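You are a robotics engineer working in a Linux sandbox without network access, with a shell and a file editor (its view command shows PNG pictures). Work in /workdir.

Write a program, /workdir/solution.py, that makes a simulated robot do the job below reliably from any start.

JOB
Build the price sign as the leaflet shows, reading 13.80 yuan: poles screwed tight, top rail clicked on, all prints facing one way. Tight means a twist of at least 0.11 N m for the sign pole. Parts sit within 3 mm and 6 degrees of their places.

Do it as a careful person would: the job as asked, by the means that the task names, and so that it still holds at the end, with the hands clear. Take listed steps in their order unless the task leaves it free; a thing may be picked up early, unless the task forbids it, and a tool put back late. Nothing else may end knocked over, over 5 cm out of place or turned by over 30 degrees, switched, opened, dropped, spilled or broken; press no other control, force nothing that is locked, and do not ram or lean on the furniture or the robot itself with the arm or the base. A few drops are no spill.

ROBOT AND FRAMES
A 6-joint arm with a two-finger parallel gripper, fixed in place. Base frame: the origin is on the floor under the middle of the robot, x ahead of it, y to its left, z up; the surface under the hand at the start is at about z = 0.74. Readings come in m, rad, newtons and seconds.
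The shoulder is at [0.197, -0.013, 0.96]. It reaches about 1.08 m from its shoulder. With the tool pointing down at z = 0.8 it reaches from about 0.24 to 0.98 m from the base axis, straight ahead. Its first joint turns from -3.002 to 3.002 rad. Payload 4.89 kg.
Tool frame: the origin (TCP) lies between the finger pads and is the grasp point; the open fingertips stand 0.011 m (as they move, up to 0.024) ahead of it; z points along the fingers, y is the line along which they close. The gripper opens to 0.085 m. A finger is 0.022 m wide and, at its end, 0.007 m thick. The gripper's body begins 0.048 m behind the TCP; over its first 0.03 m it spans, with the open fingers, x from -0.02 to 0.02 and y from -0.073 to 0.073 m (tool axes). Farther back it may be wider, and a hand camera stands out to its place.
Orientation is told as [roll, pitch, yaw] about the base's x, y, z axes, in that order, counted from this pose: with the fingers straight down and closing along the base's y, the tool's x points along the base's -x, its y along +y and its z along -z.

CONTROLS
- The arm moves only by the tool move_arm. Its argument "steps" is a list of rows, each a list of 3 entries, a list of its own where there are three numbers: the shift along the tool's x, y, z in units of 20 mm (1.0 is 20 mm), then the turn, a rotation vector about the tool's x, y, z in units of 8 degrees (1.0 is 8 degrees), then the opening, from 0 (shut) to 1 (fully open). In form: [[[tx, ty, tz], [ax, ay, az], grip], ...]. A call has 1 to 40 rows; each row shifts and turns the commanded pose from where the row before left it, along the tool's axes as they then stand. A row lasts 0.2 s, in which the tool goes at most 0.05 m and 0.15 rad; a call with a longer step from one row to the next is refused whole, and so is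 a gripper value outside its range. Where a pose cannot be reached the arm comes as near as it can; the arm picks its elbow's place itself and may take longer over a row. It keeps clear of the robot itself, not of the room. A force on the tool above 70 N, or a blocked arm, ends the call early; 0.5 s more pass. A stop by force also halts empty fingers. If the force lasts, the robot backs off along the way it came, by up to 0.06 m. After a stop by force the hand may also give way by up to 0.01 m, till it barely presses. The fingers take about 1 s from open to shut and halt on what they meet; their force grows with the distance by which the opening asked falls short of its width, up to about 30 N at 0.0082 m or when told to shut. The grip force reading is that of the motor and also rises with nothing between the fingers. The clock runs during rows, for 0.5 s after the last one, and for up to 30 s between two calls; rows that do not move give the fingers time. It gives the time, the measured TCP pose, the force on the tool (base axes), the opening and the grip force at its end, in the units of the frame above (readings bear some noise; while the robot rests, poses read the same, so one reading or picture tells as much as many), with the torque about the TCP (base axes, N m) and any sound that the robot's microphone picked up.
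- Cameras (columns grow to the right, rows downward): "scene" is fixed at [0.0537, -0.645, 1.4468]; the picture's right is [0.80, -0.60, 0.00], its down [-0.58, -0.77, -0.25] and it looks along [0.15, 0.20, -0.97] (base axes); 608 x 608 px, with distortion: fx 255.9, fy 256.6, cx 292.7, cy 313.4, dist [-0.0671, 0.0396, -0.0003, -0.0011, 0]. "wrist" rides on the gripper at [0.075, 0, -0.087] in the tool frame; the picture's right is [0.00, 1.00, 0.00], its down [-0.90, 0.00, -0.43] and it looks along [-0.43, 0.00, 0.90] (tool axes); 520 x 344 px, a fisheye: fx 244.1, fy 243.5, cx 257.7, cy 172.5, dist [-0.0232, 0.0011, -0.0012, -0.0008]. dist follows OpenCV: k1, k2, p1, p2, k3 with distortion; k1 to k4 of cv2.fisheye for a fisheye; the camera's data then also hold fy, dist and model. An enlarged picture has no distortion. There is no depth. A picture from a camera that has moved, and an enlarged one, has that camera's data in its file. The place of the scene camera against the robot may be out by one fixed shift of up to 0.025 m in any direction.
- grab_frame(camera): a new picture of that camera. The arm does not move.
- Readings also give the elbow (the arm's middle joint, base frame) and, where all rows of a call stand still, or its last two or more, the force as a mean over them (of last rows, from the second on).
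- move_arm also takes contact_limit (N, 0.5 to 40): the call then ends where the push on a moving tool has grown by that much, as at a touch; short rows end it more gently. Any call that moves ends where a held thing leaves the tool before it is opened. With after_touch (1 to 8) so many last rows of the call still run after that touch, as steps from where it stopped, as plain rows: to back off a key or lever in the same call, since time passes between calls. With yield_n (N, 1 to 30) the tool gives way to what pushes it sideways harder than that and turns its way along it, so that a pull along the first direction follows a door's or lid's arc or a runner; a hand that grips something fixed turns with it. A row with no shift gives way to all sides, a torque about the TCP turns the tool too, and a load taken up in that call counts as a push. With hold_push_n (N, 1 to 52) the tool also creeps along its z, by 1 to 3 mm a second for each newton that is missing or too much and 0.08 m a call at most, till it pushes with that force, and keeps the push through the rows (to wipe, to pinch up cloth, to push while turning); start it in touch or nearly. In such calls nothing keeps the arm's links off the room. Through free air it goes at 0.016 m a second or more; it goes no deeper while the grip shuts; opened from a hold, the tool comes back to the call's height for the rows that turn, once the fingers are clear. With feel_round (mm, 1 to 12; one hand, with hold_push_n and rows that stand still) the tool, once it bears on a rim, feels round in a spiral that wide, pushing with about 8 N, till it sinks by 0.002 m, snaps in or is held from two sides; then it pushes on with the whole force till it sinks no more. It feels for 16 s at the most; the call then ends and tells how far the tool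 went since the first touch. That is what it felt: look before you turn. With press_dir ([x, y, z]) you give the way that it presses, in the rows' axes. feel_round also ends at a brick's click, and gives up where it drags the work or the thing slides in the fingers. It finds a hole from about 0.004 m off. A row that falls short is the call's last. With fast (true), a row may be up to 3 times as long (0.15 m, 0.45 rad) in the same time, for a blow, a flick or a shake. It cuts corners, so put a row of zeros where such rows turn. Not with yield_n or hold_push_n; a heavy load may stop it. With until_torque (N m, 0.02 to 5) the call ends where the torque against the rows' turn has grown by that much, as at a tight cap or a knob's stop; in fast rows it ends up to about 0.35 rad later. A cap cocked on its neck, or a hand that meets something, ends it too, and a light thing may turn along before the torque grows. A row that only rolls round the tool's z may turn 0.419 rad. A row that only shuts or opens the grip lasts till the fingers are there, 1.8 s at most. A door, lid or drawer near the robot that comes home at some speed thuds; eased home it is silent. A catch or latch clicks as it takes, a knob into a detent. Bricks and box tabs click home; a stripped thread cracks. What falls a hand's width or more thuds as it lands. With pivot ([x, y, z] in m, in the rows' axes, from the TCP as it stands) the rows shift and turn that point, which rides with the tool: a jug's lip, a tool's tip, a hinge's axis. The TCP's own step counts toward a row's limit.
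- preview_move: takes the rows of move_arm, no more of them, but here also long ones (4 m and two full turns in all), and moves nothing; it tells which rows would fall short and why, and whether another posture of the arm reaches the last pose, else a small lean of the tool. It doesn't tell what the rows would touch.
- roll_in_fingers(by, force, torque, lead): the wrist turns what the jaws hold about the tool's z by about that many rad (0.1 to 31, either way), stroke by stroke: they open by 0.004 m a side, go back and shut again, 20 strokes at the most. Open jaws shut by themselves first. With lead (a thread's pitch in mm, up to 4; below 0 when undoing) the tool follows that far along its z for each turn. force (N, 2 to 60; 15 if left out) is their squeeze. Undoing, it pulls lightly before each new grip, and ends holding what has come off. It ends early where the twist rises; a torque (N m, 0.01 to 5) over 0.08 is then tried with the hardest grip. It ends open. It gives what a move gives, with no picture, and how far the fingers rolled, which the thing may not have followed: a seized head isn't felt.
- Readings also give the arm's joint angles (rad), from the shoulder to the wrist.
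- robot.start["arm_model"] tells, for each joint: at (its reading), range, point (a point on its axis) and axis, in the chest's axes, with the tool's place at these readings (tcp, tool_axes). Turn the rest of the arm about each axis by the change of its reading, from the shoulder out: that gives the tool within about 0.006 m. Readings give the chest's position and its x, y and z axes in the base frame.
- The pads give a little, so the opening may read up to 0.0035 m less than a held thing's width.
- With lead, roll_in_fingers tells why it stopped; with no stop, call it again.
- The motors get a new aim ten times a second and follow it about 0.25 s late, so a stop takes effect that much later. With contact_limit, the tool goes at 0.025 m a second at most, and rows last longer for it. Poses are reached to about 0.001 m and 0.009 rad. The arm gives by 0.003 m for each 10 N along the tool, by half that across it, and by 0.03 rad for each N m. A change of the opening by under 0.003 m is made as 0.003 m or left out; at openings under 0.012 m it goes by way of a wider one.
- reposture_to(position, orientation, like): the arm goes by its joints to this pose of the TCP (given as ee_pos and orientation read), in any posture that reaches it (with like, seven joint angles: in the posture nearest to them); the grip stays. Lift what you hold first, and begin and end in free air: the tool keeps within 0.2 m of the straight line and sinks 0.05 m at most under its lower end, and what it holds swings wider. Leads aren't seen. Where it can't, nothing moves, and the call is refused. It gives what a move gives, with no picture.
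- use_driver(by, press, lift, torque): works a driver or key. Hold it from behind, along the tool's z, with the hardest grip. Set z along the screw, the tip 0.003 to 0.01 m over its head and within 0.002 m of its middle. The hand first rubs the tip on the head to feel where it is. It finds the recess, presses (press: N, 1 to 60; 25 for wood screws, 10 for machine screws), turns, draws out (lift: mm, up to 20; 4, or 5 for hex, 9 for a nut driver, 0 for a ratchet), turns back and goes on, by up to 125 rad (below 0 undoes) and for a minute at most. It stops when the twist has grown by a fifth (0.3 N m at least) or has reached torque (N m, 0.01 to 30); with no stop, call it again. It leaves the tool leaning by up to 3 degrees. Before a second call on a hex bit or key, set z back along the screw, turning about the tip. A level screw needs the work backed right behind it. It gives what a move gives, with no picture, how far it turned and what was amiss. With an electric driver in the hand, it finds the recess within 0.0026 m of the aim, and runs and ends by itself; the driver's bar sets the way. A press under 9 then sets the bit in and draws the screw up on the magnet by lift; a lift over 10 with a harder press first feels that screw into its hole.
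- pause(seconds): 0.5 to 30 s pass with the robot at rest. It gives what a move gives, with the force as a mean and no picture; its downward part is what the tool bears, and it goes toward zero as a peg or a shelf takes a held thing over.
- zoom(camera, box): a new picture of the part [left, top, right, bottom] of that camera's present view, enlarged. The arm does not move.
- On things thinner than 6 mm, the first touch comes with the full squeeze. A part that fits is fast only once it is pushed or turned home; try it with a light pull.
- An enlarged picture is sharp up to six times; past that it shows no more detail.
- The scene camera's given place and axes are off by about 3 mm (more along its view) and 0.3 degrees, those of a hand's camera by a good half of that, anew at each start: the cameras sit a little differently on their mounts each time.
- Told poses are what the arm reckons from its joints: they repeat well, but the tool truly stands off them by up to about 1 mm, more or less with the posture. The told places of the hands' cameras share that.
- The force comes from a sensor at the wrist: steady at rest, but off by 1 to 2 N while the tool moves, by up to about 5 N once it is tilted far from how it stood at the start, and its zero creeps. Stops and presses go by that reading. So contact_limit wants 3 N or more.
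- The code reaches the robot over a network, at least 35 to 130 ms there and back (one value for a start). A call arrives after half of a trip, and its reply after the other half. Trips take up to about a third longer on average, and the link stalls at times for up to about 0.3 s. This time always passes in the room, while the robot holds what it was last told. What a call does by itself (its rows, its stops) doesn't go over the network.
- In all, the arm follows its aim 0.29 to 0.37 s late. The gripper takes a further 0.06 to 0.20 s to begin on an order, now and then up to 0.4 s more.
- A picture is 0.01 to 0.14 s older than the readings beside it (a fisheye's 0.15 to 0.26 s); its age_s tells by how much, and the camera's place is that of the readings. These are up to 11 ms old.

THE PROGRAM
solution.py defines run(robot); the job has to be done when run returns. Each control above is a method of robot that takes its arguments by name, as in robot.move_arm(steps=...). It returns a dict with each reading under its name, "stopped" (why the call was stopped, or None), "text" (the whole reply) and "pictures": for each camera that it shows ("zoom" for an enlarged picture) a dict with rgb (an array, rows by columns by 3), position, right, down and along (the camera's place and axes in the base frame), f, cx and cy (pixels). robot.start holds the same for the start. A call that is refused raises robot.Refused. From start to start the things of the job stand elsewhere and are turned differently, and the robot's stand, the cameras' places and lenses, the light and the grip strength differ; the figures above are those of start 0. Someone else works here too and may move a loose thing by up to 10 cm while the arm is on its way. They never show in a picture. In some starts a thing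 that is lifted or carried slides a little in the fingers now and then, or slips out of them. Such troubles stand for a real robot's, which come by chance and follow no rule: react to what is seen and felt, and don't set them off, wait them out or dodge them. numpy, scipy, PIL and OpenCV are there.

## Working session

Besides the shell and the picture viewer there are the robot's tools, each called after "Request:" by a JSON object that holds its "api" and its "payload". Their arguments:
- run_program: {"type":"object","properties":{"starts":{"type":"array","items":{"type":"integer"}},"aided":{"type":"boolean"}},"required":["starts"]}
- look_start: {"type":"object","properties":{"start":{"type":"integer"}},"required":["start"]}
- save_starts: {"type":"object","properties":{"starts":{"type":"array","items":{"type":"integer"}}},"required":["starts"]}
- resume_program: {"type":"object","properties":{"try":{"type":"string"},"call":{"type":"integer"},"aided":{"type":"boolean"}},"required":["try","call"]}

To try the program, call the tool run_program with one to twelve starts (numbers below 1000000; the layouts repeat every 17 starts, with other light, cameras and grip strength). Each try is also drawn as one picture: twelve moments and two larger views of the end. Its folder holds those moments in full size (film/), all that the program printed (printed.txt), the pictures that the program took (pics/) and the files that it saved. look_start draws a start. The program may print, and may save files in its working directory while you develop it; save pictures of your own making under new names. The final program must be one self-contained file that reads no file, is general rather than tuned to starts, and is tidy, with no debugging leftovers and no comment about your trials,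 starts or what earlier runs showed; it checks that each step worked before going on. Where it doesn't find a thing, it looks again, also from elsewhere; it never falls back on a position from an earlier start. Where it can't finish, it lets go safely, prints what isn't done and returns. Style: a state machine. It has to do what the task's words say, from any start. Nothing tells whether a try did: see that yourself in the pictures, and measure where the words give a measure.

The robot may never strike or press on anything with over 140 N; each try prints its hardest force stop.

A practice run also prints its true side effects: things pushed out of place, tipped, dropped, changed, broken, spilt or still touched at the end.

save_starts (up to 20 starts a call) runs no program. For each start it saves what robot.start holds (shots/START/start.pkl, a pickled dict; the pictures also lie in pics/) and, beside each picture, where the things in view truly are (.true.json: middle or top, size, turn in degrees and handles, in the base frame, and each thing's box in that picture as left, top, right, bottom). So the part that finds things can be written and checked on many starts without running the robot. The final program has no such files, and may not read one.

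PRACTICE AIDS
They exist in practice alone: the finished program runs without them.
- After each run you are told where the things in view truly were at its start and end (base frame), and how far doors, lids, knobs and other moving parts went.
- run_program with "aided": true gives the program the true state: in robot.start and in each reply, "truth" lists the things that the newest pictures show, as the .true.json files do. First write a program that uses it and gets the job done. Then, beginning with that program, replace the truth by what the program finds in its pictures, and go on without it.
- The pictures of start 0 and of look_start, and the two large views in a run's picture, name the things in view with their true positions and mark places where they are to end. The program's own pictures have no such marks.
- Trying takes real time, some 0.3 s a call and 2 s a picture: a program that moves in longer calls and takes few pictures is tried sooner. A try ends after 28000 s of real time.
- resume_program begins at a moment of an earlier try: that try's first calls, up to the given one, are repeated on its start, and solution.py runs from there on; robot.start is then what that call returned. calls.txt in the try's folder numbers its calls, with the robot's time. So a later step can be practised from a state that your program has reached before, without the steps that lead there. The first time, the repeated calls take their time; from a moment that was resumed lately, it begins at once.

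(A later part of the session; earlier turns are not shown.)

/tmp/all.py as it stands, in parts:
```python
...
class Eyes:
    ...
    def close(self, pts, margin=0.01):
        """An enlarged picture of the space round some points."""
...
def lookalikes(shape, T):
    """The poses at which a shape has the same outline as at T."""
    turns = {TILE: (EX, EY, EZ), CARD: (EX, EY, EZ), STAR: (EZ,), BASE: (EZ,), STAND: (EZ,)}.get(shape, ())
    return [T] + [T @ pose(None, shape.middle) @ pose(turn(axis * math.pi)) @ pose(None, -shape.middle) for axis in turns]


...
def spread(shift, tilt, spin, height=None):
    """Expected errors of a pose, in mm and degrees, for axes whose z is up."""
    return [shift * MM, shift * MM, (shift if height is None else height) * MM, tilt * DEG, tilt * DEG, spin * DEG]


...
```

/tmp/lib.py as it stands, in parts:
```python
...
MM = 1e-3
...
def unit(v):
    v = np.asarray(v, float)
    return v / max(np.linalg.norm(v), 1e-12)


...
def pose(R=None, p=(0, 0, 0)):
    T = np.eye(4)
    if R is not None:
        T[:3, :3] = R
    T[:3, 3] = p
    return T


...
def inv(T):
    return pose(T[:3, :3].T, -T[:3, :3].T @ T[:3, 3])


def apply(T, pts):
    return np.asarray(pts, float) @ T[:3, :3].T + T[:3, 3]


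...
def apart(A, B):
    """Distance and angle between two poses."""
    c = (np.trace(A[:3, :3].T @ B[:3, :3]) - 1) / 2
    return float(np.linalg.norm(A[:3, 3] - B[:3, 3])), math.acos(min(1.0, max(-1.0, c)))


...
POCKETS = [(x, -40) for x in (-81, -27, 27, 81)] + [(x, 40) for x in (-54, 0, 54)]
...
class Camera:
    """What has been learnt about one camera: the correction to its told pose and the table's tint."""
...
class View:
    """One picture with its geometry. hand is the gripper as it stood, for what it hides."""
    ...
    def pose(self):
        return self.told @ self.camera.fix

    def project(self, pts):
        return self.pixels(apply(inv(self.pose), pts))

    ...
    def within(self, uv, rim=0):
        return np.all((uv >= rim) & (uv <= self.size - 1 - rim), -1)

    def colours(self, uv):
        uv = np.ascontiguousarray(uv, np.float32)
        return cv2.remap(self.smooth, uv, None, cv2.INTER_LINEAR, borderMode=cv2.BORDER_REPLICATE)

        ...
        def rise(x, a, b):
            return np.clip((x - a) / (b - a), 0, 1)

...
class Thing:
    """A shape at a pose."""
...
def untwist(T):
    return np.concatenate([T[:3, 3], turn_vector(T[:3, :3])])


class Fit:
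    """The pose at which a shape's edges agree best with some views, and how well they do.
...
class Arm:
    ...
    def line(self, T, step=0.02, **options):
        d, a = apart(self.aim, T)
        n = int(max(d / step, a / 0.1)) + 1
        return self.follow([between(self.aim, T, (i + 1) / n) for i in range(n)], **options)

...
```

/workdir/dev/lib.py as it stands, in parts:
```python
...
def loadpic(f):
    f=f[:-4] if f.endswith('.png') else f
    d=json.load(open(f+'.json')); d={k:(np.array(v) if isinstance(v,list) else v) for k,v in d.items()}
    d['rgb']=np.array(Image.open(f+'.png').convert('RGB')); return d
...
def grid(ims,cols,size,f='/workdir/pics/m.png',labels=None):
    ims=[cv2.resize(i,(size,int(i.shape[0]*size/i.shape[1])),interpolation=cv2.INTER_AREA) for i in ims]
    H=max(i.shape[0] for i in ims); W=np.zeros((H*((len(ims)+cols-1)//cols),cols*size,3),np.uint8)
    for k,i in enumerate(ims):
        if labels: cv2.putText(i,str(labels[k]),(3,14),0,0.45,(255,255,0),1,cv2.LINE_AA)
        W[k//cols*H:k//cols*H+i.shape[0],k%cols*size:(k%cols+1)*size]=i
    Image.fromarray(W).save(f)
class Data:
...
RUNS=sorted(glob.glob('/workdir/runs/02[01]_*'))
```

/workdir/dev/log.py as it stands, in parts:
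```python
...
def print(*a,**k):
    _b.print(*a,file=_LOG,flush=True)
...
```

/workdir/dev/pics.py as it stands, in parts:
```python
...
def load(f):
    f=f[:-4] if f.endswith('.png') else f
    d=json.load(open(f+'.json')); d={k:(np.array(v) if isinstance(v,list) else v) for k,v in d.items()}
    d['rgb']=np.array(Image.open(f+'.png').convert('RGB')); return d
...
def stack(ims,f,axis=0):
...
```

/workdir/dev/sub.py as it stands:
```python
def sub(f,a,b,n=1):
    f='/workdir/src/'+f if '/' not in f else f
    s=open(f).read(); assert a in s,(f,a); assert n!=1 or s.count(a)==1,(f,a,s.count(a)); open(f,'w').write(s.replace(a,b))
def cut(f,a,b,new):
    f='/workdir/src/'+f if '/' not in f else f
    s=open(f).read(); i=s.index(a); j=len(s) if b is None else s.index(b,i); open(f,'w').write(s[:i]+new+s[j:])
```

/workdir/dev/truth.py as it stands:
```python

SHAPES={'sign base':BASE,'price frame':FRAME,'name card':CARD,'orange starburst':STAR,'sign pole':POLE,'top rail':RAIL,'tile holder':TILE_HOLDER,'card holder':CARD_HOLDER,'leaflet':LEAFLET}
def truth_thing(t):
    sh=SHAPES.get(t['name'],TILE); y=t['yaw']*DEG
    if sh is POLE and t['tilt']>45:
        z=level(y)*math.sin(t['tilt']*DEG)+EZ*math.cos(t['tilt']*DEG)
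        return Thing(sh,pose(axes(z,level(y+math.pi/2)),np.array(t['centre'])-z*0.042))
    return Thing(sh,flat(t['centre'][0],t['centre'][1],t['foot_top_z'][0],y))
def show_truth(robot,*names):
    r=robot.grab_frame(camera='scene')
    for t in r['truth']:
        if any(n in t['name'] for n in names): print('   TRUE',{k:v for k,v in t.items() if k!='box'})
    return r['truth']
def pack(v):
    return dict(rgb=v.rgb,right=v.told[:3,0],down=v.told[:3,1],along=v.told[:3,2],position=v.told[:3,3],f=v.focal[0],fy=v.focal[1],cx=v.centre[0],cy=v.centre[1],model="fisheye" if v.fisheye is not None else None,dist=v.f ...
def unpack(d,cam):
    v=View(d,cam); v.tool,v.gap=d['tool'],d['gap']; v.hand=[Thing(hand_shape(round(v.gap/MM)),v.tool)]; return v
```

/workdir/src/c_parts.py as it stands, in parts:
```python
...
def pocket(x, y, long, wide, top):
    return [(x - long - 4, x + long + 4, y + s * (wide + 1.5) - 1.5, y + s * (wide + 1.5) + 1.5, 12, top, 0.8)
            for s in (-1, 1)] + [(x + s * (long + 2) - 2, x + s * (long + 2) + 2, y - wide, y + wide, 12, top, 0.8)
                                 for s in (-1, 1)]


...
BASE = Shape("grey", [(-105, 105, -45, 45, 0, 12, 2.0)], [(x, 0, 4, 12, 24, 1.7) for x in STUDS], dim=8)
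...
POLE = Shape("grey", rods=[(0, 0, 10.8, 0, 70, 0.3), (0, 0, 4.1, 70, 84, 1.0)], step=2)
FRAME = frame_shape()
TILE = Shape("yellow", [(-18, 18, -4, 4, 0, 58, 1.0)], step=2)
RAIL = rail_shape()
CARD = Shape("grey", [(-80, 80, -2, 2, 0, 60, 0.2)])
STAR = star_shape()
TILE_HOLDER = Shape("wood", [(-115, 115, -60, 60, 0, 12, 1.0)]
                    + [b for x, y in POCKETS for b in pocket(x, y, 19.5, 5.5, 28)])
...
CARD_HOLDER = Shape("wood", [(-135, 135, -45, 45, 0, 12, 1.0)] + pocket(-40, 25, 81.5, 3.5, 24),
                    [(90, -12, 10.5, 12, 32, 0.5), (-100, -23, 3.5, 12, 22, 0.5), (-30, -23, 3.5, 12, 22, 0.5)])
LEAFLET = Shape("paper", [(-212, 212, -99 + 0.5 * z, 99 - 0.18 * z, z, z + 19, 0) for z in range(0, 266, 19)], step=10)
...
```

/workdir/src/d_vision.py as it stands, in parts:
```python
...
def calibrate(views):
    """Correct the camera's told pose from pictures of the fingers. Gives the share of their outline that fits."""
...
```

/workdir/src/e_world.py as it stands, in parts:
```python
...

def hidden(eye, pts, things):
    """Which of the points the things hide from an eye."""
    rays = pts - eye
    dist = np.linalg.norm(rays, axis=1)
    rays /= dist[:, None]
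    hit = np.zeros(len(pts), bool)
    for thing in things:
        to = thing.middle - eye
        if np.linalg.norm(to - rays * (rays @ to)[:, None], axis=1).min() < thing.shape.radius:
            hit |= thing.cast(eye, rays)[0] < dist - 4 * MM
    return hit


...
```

```bash
cd /workdir; cat dev/lg; dev/lg 028 190 | sed -n 20,110p; python3 - <<'E'
import glob
from PIL import Image
fs=sorted(glob.glob('runs/006_start9/pics/*_zoom.png'))
W=Image.new('RGB',(7*280,2*280))
for i,f in enumerate(fs[:14]): W.paste(Image.open(f).resize((280,280)),(i%7*280,i//7*280))
W.save('pics/m.png')
E
```

```text
#!/bin/bash
# condensed log: drop plain moves/pictures
f=$(ls -d /workdir/runs/$1* | head -1)/log.txt
grep -v -E "^  \[[0-9]+\] (zoom|pause|grab_frame|move_arm \{'steps': [0-9]+\} t:)" $f | cut -c1-${2:-250}
lowered to 6.134661763784077 [-3.1 -3.  -0.1]
   TRUE {'name': 'sign pole', 'centre': [0.292, -0.501, 0.799], 'size': [0.022, 0.022, 0.084], 'yaw': -90.0, 'tilt': 0, 'foot_top_z': [0.757, 0.841]}
   TRUE {'name': 'sign pole', 'centre': [0.294, -0.703, 0.751], 'size': [0.022, 0.022, 0.084], 'yaw': 79.0, 'tilt': 90, 'foot_top_z': [0.74, 0.762]}
  [70] move_arm {'steps': 12, 'contact_limit': 7} t: 114.4; ee_pos: [0.2921, -0.5022, 0.8189]; ft_force: [-0.2, 0.0, 0.8]; finger_gap: 0.0395; grasp_force: 0.1
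  [71] roll_in_fingers {'by': 25, 'force': 15, 'torque': 0.2, 'lead': 1.25} t: 179.9; ee_pos: [0.2915, -0.5006, 0.8161]; ft_force: [-0.1, 0.1, 0.4]; finger_gap: 0.0328; grasp_force: 0.1; fin
  [72] roll_in_fingers {'by': 25, 'force': 15, 'torque': 0.2, 'lead': 1.25} t: 226.5; ee_pos: [0.2919, -0.501, 0.8151]; ft_force: [0.1, -0.1, 0.5]; finger_gap: 0.0328; grasp_force: 0.1; fing
   TRUE {'name': 'sign base', 'centre': [0.225, -0.522, 0.752], 'size': [0.21, 0.09, 0.024], 'yaw': -162.0, 'tilt': 0, 'foot_top_z': [0.74, 0.764]}
   TRUE {'name': 'sign pole', 'centre': [0.292, -0.501, 0.794], 'size': [0.022, 0.022, 0.084], 'yaw': -86.0, 'tilt': 0, 'foot_top_z': [0.752, 0.836]}
   TRUE {'name': 'sign pole', 'centre': [0.294, -0.703, 0.751], 'size': [0.022, 0.022, 0.084], 'yaw': 79.0, 'tilt': 90, 'foot_top_z': [0.74, 0.762]}
=== STEP 1 call 74
measure sign base [1.   0.98] 291 [ 0.0789 -0.8704 -0.2982  1.3144 -1.0437  1.4452]
      fit 7 True
measure sign pole0.29 [0.88 0.91] 188 [-1.1288  0.2036 -0.1731 -3.8909 -7.6139 -0.0399]
      fit 8 True
PLAN sign pole0.29 2.419426270007845 0.0396 0.0396 [[-0.866   0.     -0.5   ]
 [ 0.018   0.      0.0541]]
before grip sign pole0.29 [0.86] 88 [ 0.0861 -0.3328 -0.6557  0.0503  1.5571  0.0006] aim [-0.0314  0.0092 -0.0492 -0.8023 -0.8102 -0.7377]
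      fit 9 True
  [97] move_arm {'steps': 7, 'contact_limit': 7} t: 260.9; ee_pos: [0.2963, -0.6926, 0.768]; ft_force: [0.4, 1.3, 1.2]; finger_gap: 0.0395; grasp_force: 0.1
in hand [0.9] 55 [-0.2777  0.0565 -1.0585 -1.5655 12.3397 -2.1674] aim [-0.3068  0.0955 -0.0174 -0.7972 -1.3217 -0.8341]
      fit 10 True
in hand [0.97] 59 [ 0.167  -0.0546 -0.2557  1.1747  1.9131  1.5544] aim [-0.3477  0.2641 -0.1288  0.7434  0.6978  0.63  ]
      fit 11 True
receiver [1.] 65 [-0.2071  0.174  -0.0467 -0.5288  0.7307 -2.4415]
      fit 12 True
  [108] move_arm {'steps': 10, 'contact_limit': 4} t: 278.8; ee_pos: [0.1636, -0.5597, 0.8098]; ft_force: [-3.3, -3.7, 0.2]; finger_gap: 0.0221; grasp_force: 30.1; stopped in row 7: the forc
lowered to 6.129981044073918 [-3.3 -3.7  0.2]
   TRUE {'name': 'sign pole', 'centre': [0.292, -0.501, 0.794], 'size': [0.022, 0.022, 0.084], 'yaw': -86.0, 'tilt': 0, 'foot_top_z': [0.752, 0.836]}
   TRUE {'name': 'sign pole', 'centre': [0.158, -0.544, 0.799], 'size': [0.022, 0.022, 0.084], 'yaw': -72.0, 'tilt': 0, 'foot_top_z': [0.757, 0.841]}
  [115] move_arm {'steps': 12, 'contact_limit': 7} t: 290.5; ee_pos: [0.1588, -0.5442, 0.8177]; ft_force: [-0.3, -0.1, 0.8]; finger_gap: 0.0395; grasp_force: 0.1
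  [116] roll_in_fingers {'by': 25, 'force': 15, 'torque': 0.2, 'lead': 1.25} t: 355.7; ee_pos: [0.1587, -0.5435, 0.8155]; ft_force: [0.0, -0.2, 0.6]; finger_gap: 0.0328; grasp_force: 0.1; fi
  [117] roll_in_fingers {'by': 25, 'force': 15, 'torque': 0.2, 'lead': 1.25} t: 409.8; ee_pos: [0.1582, -0.5445, 0.8151]; ft_force: [0.4, -0.8, 0.7]; finger_gap: 0.0335; grasp_force: 0.1; fi
   TRUE {'name': 'sign base', 'centre': [0.225, -0.522, 0.752], 'size': [0.21, 0.09, 0.024], 'yaw': -162.0, 'tilt': 0, 'foot_top_z': [0.74, 0.764]}
   TRUE {'name': 'sign pole', 'centre': [0.292, -0.501, 0.794], 'size': [0.022, 0.022, 0.084], 'yaw': -86.0, 'tilt': 0, 'foot_top_z': [0.752, 0.836]}
   TRUE {'name': 'sign pole', 'centre': [0.158, -0.544, 0.794], 'size': [0.022, 0.022, 0.084], 'yaw': -69.0, 'tilt': 0, 'foot_top_z': [0.752, 0.836]}
=== STEP 2 call 119
measure sign base [0.98 0.97] 278 [ 0.126  -0.2618  0.1302 -1.3416 -2.7419  0.0567]
      fit 13 True
measure price frame [0.98 0.99] 568 [ 0.0583  0.4343 -1.0544  0.5768  1.8533 -5.7724]
      fit 14 True
PLAN price frame 0.20376441165961695 0.0221 0.0221 [[ 0.      0.     -1.    ]
 [-0.0051  0.0066  0.0544]]
before grip price frame [1.] 181 [-0.4196  0.1838  0.2037 -2.0618 -2.8844  0.5   ] aim [-0.137  -0.0089 -0.2542 -0.2419 -1.605  -1.7814]
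      fit 15 True
  [142] move_arm {'steps': 7, 'contact_limit': 7} t: 442.4; ee_pos: [-0.0583, -0.6904, 0.7934]; ft_force: [-0.3, -0.5, 1.0]; finger_gap: 0.0224; grasp_force: 0.0
in hand [1.] 80 [ 0.0115  0.1446  0.096   1.5911  7.1979 -3.5458] aim [-0.0994  0.1716 -0.1682  0.4076  0.6404  1.8654]
      fit 16 True
in hand [0.96] 77 [ 0.1135  0.0165  0.3343 -2.1395 -0.2091 -0.1217] aim [ 0.0136  0.3871  0.27   -1.0367 -0.318  -0.5415]
      fit 17 True
receiver [0.89] 153 [ 0.3568  0.1328  0.6564  1.5985  0.9503 -2.6239]
      fit 18 True
  [153] move_arm {'steps': 11, 'contact_limit': 4} t: 462.5; ee_pos: [0.232, -0.5275, 0.8762]; ft_force: [-0.6, -0.7, -0.5]; finger_gap: 0.0039; grasp_force: 26.7; stopped in row 11: the for
lowered to 0.2596579801066312 [-0.6 -0.7 -0.5]
   TRUE {'name': 'price frame', 'centre': [0.225, -0.523, 0.864], 'size': [0.244, 0.028, 0.084], 'yaw': -162.0, 'tilt': 0, 'foot_top_z': [0.822, 0.907]}
=== STEP 3 call 156
measure price frame [0.99 0.83] 584 [ 0.1864  0.138  -0.7676  0.5041 -0.2415  2.3583]
      fit 19 True
measure yuan tile [0.7  0.75] 80 [ 0.2421  0.3521 -0.1345 -0.1785 -4.4365  9.8541]
      fit 20 True
PLAN yuan tile 0.27965443978249227 0.026000000000000002 0.026000000000000002 [[ 0.      0.     -1.    ]
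 [ 0.      0.      0.0675]]
before grip yuan tile [0.79] 69 [ 0.196  -0.1504  0.1241 -0.8823  1.547  -2.3763] aim [-0.0459 -0.0871 -0.1939 -1.0974 -0.2411 -0.3721]
      fit 21 True
  [179] move_arm {'steps': 7, 'contact_limit': 7} t: 497.3; ee_pos: [0.4853, -0.4789, 0.8191]; ft_force: [0.1, -0.2, 1.1]; finger_gap: 0.026; grasp_force: 0.0
in hand [1.] 74 [ 0.5621  0.558  -0.3388  3.7666  0.8648  3.1501] aim [-0.0296 -0.141  -0.019   1.9983 -1.3354 -1.4338]
      fit 22 True
in hand [0.95] 61 [ 0.379  -0.0104 -0.6356 -0.4508  4.5948 -0.3132] aim [ 0.014  -0.176   0.2085 -1.2082  0.0984  0.3813]
      fit 23 True
receiver [1.] 67 [-0.1961  0.6136  0.5657 -0.3623  0.3561 -0.5982]
      fit 24 True
  [190] move_arm {'steps': 24, 'contact_limit': 4} t: 511.7; ee_pos: [0.3072, -0.4962, 0.9434]; ft_force: [-0.1, -0.6, 0.3]; finger_gap: 0.0088; grasp_force: 29.9; stopped in row 5: the forc
lowered to 40.007909577283506 [-0.1 -0.6  0.3]
  [191] move_arm {'steps': 5, 'hold_push_n': 8, 'press_dir': [0.003942418190049139, -0.0038367595220112306, 0.9999848681931067], 'feel_round': 3} t: 531.7; ee_pos: [0.3068, -0.4943, 0.9054];
felt 1.9990843707032857 [-0.5748 -1.5358  1.999  -1.8448 -1.0672 11.1652]
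   TRUE {'name': 'yuan tile', 'centre': [0.307, -0.495, 0.867], 'size': [0.036, 0.009, 0.058], 'yaw': -162.0, 'tilt': 0, 'foot_top_z': [0.838, 0.896]}
=== STEP 4 call 194
measure price frame [0.88 0.98] 491 [ 0.0939 -0.7154  0.304  -2.1584 -1.0006  9.6289]
      fit 25 True
measure number one tile [0.82 0.99] 134 [ 0.109  -0.7712  0.2822 -4.6484  0.1876 12.7849]
      fit 26 True
PLAN number one tile 0.2826088669015705 0.026000000000000002 0.026000000000000002 [[ 0.      0.     -1.    ]
 [ 0.      0.      0.0675]]
before grip number one tile [0.67] 57 [-0.6281  0.4663  0.0915  5.3447  0.3194 -2.2801] aim [ 0.088  -0.0466  0.0575 -1.2631  0.6127 -0.2078]
      fit 27 True
  [217] move_arm {'steps': 6, 'contact_limit': 7} t: 566.7; ee_pos: [0.5992, -0.4769, 0.8196]; ft_force: [0.1, -0.4, 0.7]; finger_gap: 0.0255; grasp_force: 0.0
in hand [0.96] 71 [ 0.0784  0.4109 -0.2371  2.8603 -8.571   2.529 ] aim [-0.0909  0.1179  0.0401  1.1229  0.3101 -1.1488]
      fit 28 True
in hand [1.] 74 [ 0.4118 -0.0921 -0.3096 -5.5488 -2.1556 -0.3218] aim [ 0.1964 -0.15    0.0261  0.4772 -1.0763  0.6214]
      fit 29 True
receiver [0.84] 95 [ 0.0025  0.0969  0.1271  1.3054  0.4745 -2.4658]
      fit 30 True
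```

View /workdir/pics/m.png

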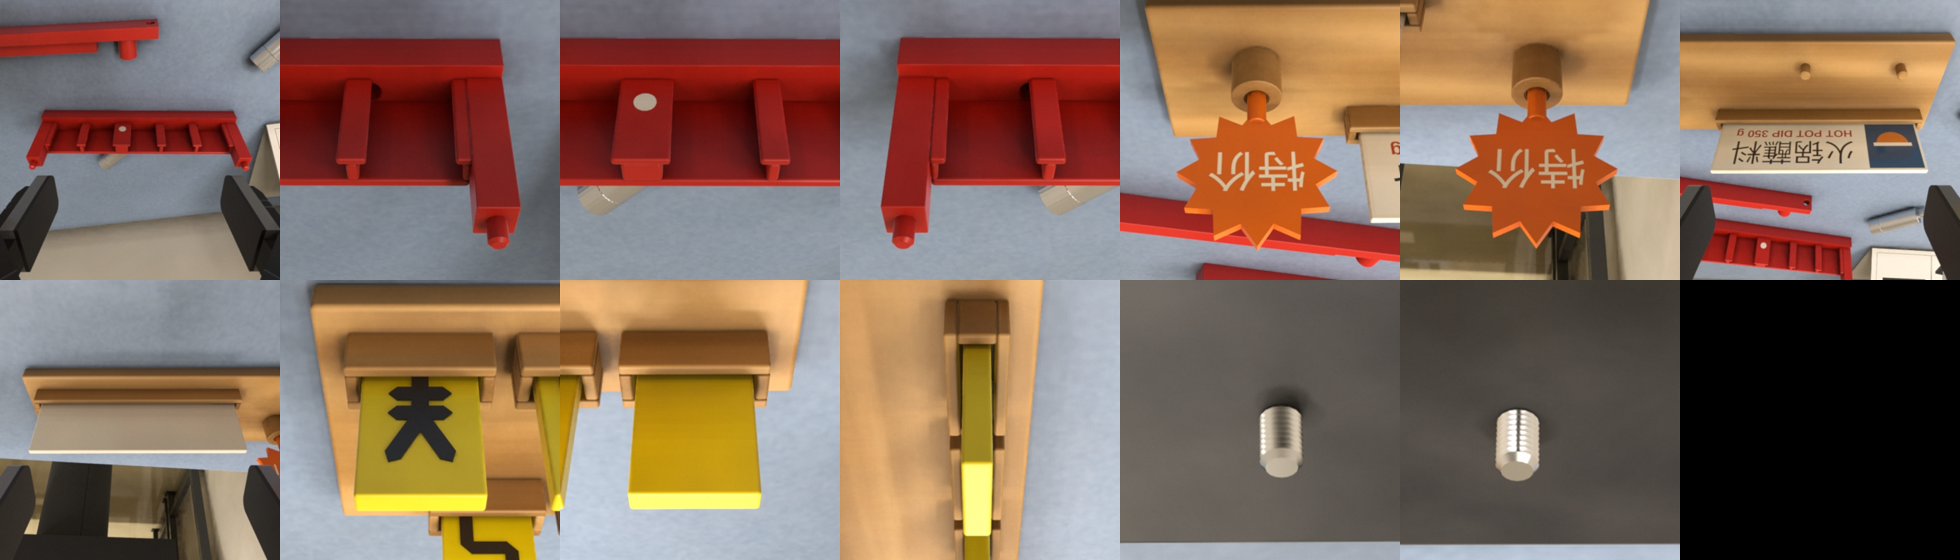

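```bash
cd /workdir; cat > dev/t_x.py <<'E'
exec(open('/workdir/dev/lib.py').read())
best={}
for r in RUNS:
    d=Data(r); vs=d.views[3:]+[v for c in d.close.values() for v in c]
    H=d.things['tile holder']
    for k,(x,y) in enumerate(POCKETS):
        T=H.T@pose(p=(x*MM,y*MM,0.012))
        for v in vs:
            e=apply(inv(T),v.pose[:3,3])-(0,0,0.035); n=np.linalg.norm(e); s=-e[1]/n*v.focal[0]/n
            g=np.stack(np.broadcast_arrays(np.linspace(-20,20,161),-4.0,np.linspace(60,0,241)[:,None]),-1)*MM
            uv=v.project(apply(T,g))
            if v.within(uv).all(): best.setdefault(k,[]).append((s,v.colours(uv).astype(np.uint8)))
ims=[]
for j in range(3):
    for k in range(7):
        im=sorted(best[k],key=lambda b:-b[0])[j][1].copy()
        for z in range(0,61,10): cv2.line(im,(0,240-4*z),(6,240-4*z),(255,0,0))
        for x in range(0,161,40): cv2.line(im,(x,0),(x,6),(255,0,0))
        ims.append(im)
grid(ims,7,200)
E
python3 dev/t_x.py
```

```text
(no output)
```

View /workdir/pics/m.png

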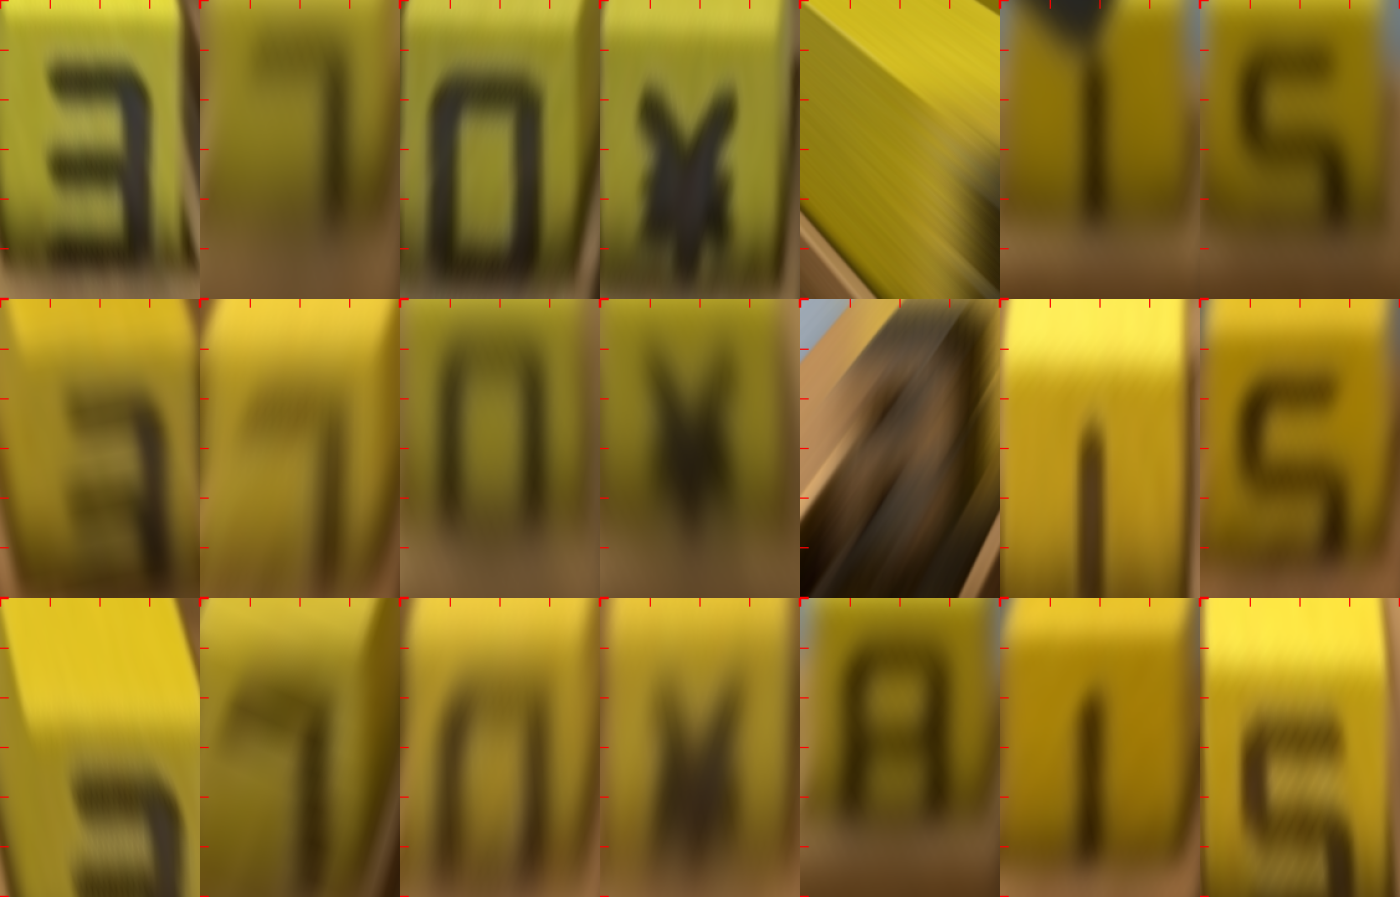

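```bash
cd /workdir; cat > dev/t_x.py <<'E'
exec(open('/workdir/dev/lib.py').read())
tr=json.load(open('shots/9/pics/000_scene.true.json')); tr=[v for v in tr.values() if isinstance(v,list)][0]
tr={t['name']:t for t in tr}
cam=Camera(); cam.tint=np.array([-0.12,0.14]); ims=[]
for f,n,w,h,y in (('043','yuan tile',20,60,-4),('033','name card',82,62,-2)):
    v=View(loadpic(f'runs/006_start9/pics/{f}_zoom.png'),cam); th=truth_thing(tr[n])
    fit=Fit(th.shape,th.T,[v],spread(2,0.5,1,1),pose(None,th.middle),(),6*MM); print(fit.share,untwist(inv(th.T)@fit.T)*1000)
    g=np.stack(np.broadcast_arrays(np.linspace(-w,w,w*16+1),float(y),np.linspace(h,0,h*8+1)[:,None]),-1)*MM
    im=v.colours(v.project(apply(fit.T,g))).astype(np.uint8)
    for z in range(0,h+1,10): cv2.line(im,(0,8*(h-z)),(im.shape[1],8*(h-z)),(255,0,0))
    for x in range(-80,81,10): cv2.line(im,(8*(x+w),0),(8*(x+w),im.shape[0]),(255,0,0) if x else (0,0,255))
    ims.append(im[:481])
Image.fromarray(np.hstack(ims)).save('pics/m.png')
E
python3 dev/t_x.py
```

```text
0.660377358490566 [ 0.47  0.1   0.38  1.88 -3.36 -5.66]
0.577922077922078 [ 1.41  1.83 -1.28  3.2  -1.27 -0.71]
```

View /workdir/pics/m.png

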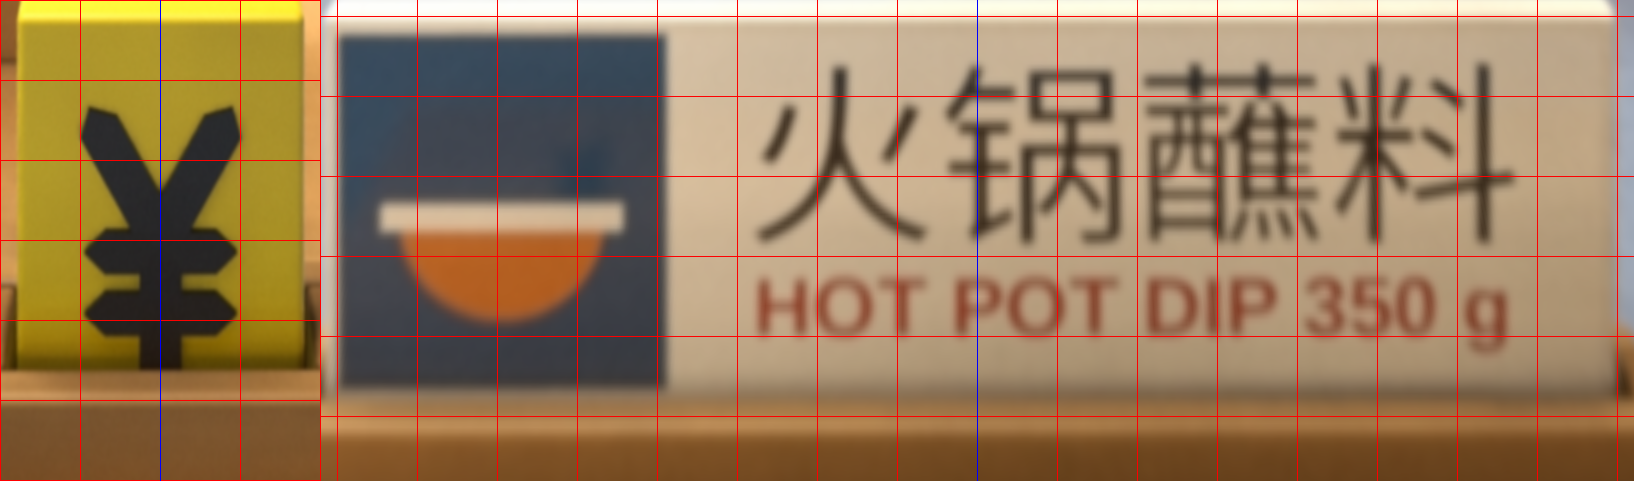

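```bash
cd /workdir; cp -r src /tmp/src_old; python3 - <<'E'
import sys; sys.path.insert(0,'/workdir/dev')
from sub import *
s=open('src/c_parts.py').read()
s=''.join(l for l in s.splitlines(True) if not l.startswith('TILE_SET'))
s+='''
# What the holders carry: name, shape, place, depth of the pocket.
KITS = {TILE_HOLDER: [("tile", TILE, (x, y, 12), 16) for x, y in POCKETS],
        CARD_HOLDER: [("name card", CARD, (-40, 25, 12), 12), ("starburst", STAR, (90, -12, 12), 20)]}
INVENTORY = [("leaflet", LEAFLET), ("tile holder", TILE_HOLDER), ("card holder", CARD_HOLDER), ("frame", FRAME),
             ("top rail", RAIL), ("base", BASE), ("pole", POLE), ("pole", POLE)]
'''
open('src/c_parts.py','w').write(s)
E
cat > src/h_zzprints.py <<'E'


# ---------------------------------------------------------------- reading prints

SEGMENTS = {"a": (-7, 47, 7, 47), "b": (8.5, 45, 8.5, 30), "c": (8.5, 28, 8.5, 13), "d": (-7, 11, 7, 11),
            "e": (-8.5, 28, -8.5, 13), "f": (-8.5, 45, -8.5, 30), "g": (-7, 29, 7, 29), "i": (0, 46, 0, 12),
            "j": (0, 29, 0, 12), "k": (-7.5, 44, 0, 30), "l": (7.5, 44, 0, 30), "m": (-7, 21, 7, 21)}
GLYPHS = {"0": "abcdef", "1": "i", "2": "abdeg", "3": "abcdg", "4": "bcfg", "5": "acdfg", "6": "acdefg", "7": "abc",
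          "8": "abcdefg", "9": "abcdfg", "Y": "gjklm"}


@functools.lru_cache(maxsize=None)
def prints_of(shape):
    """Points on the front face, and how dark each print makes them."""
    x, z = np.meshgrid(np.arange(-14, 15.0), np.arange(5, 54.0)) if shape is TILE else \
        np.meshgrid(np.arange(-76, 77.0, 2), np.arange(4, 57.0, 2))

    def stroke(x0, z0, x1, z1, width):
        s = np.clip(((x - x0) * (x1 - x0) + (z - z0) * (z1 - z0)) / ((x1 - x0) ** 2 + (z1 - z0) ** 2), 0, 1)
        return rise(np.hypot(x - x0 - s * (x1 - x0), z - z0 - s * (z1 - z0)), width / 2 + 1.5, width / 2 - 1.5)

    if shape is TILE:
        prints = {glyph: 0.75 * np.max([stroke(*SEGMENTS[k], 5.5) for k in keys], 0) for glyph, keys in GLYPHS.items()}
    else:
        prints = {"name": 0.6 * (x < -39) * (z > 13) + 0.25 * (np.abs(x - 20) < 47) * (np.abs(z - 36) < 17)}
    return np.stack([x * MM, np.full(x.shape, shape.low[1]), z * MM], -1), prints


def ink(shape, T, views, others):
    """How dark the front face is at a pose, point by point, and how well each point was seen."""
    pts = apply(T, prints_of(shape)[0])
    total, weight = 0, np.zeros(pts.shape[:2])
    for view in views:
        eye, uv = view.pose[:3, 3], view.project(pts)
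        facing = -T[:3, 1] @ unit(eye - pts.mean((0, 1)))
        if facing > 0.25:
            screens = list(others) + view.hand + view.load
            seen = view.within(uv) & ~hidden(eye, pts.reshape(-1, 3), screens, MM).reshape(weight.shape)
            seen = cv2.erode(seen.astype(np.uint8), np.ones((3, 3), np.uint8))
            seen[seen.mean(1) < 0.7] = 0
            green = view.colours(uv)[..., 1]
            paper = np.percentile(green * seen, 92, axis=1, keepdims=True)
            total = total + facing ** 2 * seen * np.clip(1 - green / (paper + 1), 0, 1)
            weight += facing ** 2 * seen
    return total / np.maximum(weight, 1e-6), np.minimum(1, weight / 0.3)


def readings(shape, T, views, others):
    """Every way to read a part, as (misfit, print, pose), best first; ties go to the pose as it is."""
    poses = lookalikes(shape, T)
    faces = [ink(shape, U, views, others) for U in poses]
    found = []
    for k, U in enumerate(poses):
        (front, seen), (back, behind) = faces[k], faces[k ^ 3]
        for name, expected in prints_of(shape)[1].items():
            misfit = np.mean(seen * (front - expected) ** 2) + np.mean(behind * back ** 2)
            found.append((misfit + 0.004 * (k > 0) + 0.0005 * apart(T, U)[1] * abs(T[2, 1]), name, U))
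    return sorted(found, key=lambda f: f[0])
E
python3 - <<'E'
import sys; sys.path.insert(0,'/workdir/dev')
from sub import *
sub('src/e_world.py','def hidden(eye, pts, things):','def hidden(eye, pts, things, by=4 * MM):')
sub('src/e_world.py','dist - 4 * MM','dist - by')
sub('src/h_zzprints.py',' + 0.0005 * apart(T, U)[1] * abs(T[2, 1])','')
E
cat > dev/t_x.py <<'E'
exec(open('/workdir/dev/lib.py').read())
for r in RUNS:
    d=Data(r); calibrate(d.fv); H=d.things['tile holder']
    vs=[v for v in d.views[3:] if v.within(v.project(H.middle),40)]
    tiles=[Thing(TILE,H.T@pose(p=(x*MM,y*MM,0.012))) for x,y in POCKETS]
    f=Fit(TILE_HOLDER,H.T,vs,spread(4,0.2,4,1.5),pose(None,H.middle),tiles); H.T=f.T
    tiles=[Thing(TILE,H.T@pose(p=(x*MM,y*MM,0.012))) for x,y in POCKETS]
    out=[]
    for t in tiles:
        rs=readings(TILE,t.T,vs+d.close['number eight tile'],[H]+[u for u in tiles if u is not t]); o=next(x for x in rs if x[1]!=rs[0][1])
        out.append('%s%s %.3f/%.3f'%(rs[0][1],'' if rs[0][2] is t.T else '!',rs[0][0],o[0]))
    print(r[-7:],np.round(f.shares,2),out)
E
python3 dev/t_x.py
```

```text
start18 [0.85] ['0 0.000/0.000', '0 0.000/0.000', '0 0.000/0.000', '0 0.000/0.000', '0 0.001/0.001', '0 0.000/0.000', '0 0.000/0.000']
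start17 [0.85 0.7  0.81] ['0 0.000/0.000', '0 0.000/0.000', '0 0.000/0.000', 'Y 0.006/0.013', '8 0.012/0.014', '1 0.004/0.038', '5 0.010/0.020']
start20 [] ['0 0.000/0.000', '0 0.000/0.000', '0 0.000/0.000', '0 0.000/0.000', '0 0.000/0.000', '0 0.000/0.000', '0 0.000/0.000']
start22 [0.8] ['0 0.000/0.000', '0 0.000/0.000', '0 0.000/0.000', '0 0.000/0.000', '4! 0.023/0.024', '1 0.007/0.016', '7! 0.026/0.026']
start24 [0.82 0.77] ['0 0.000/0.000', '0 0.000/0.000', '0 0.000/0.000', '0 0.000/0.000', '0 0.001/0.001', '0 0.000/0.000', '0 0.000/0.000']
start26 [0.9  0.96 0.9 ] ['0 0.000/0.000', '0 0.000/0.000', '0 0.000/0.000', '0 0.000/0.000', '8 0.011/0.014', '1 0.002/0.020', '5 0.006/0.011']
start27 [0.7 0.9] ['0 0.000/0.000', '0 0.000/0.000', '0 0.000/0.000', '0 0.000/0.000', '0 0.000/0.000', '0 0.000/0.000', '0 0.000/0.000']
start30 [0.87] ['0 0.000/0.000', '0 0.000/0.000', '0 0.000/0.000', '0 0.000/0.000', '0 0.001/0.001', '1 0.007/0.021', '7! 0.032/0.033']
start32 [0.78] ['0! 0.012/0.012', '0! 0.013/0.013', '0! 0.019/0.019', 'Y 0.022/0.023', '7! 0.036/0.041', '1 0.005/0.023', '0! 0.035/0.035']
```

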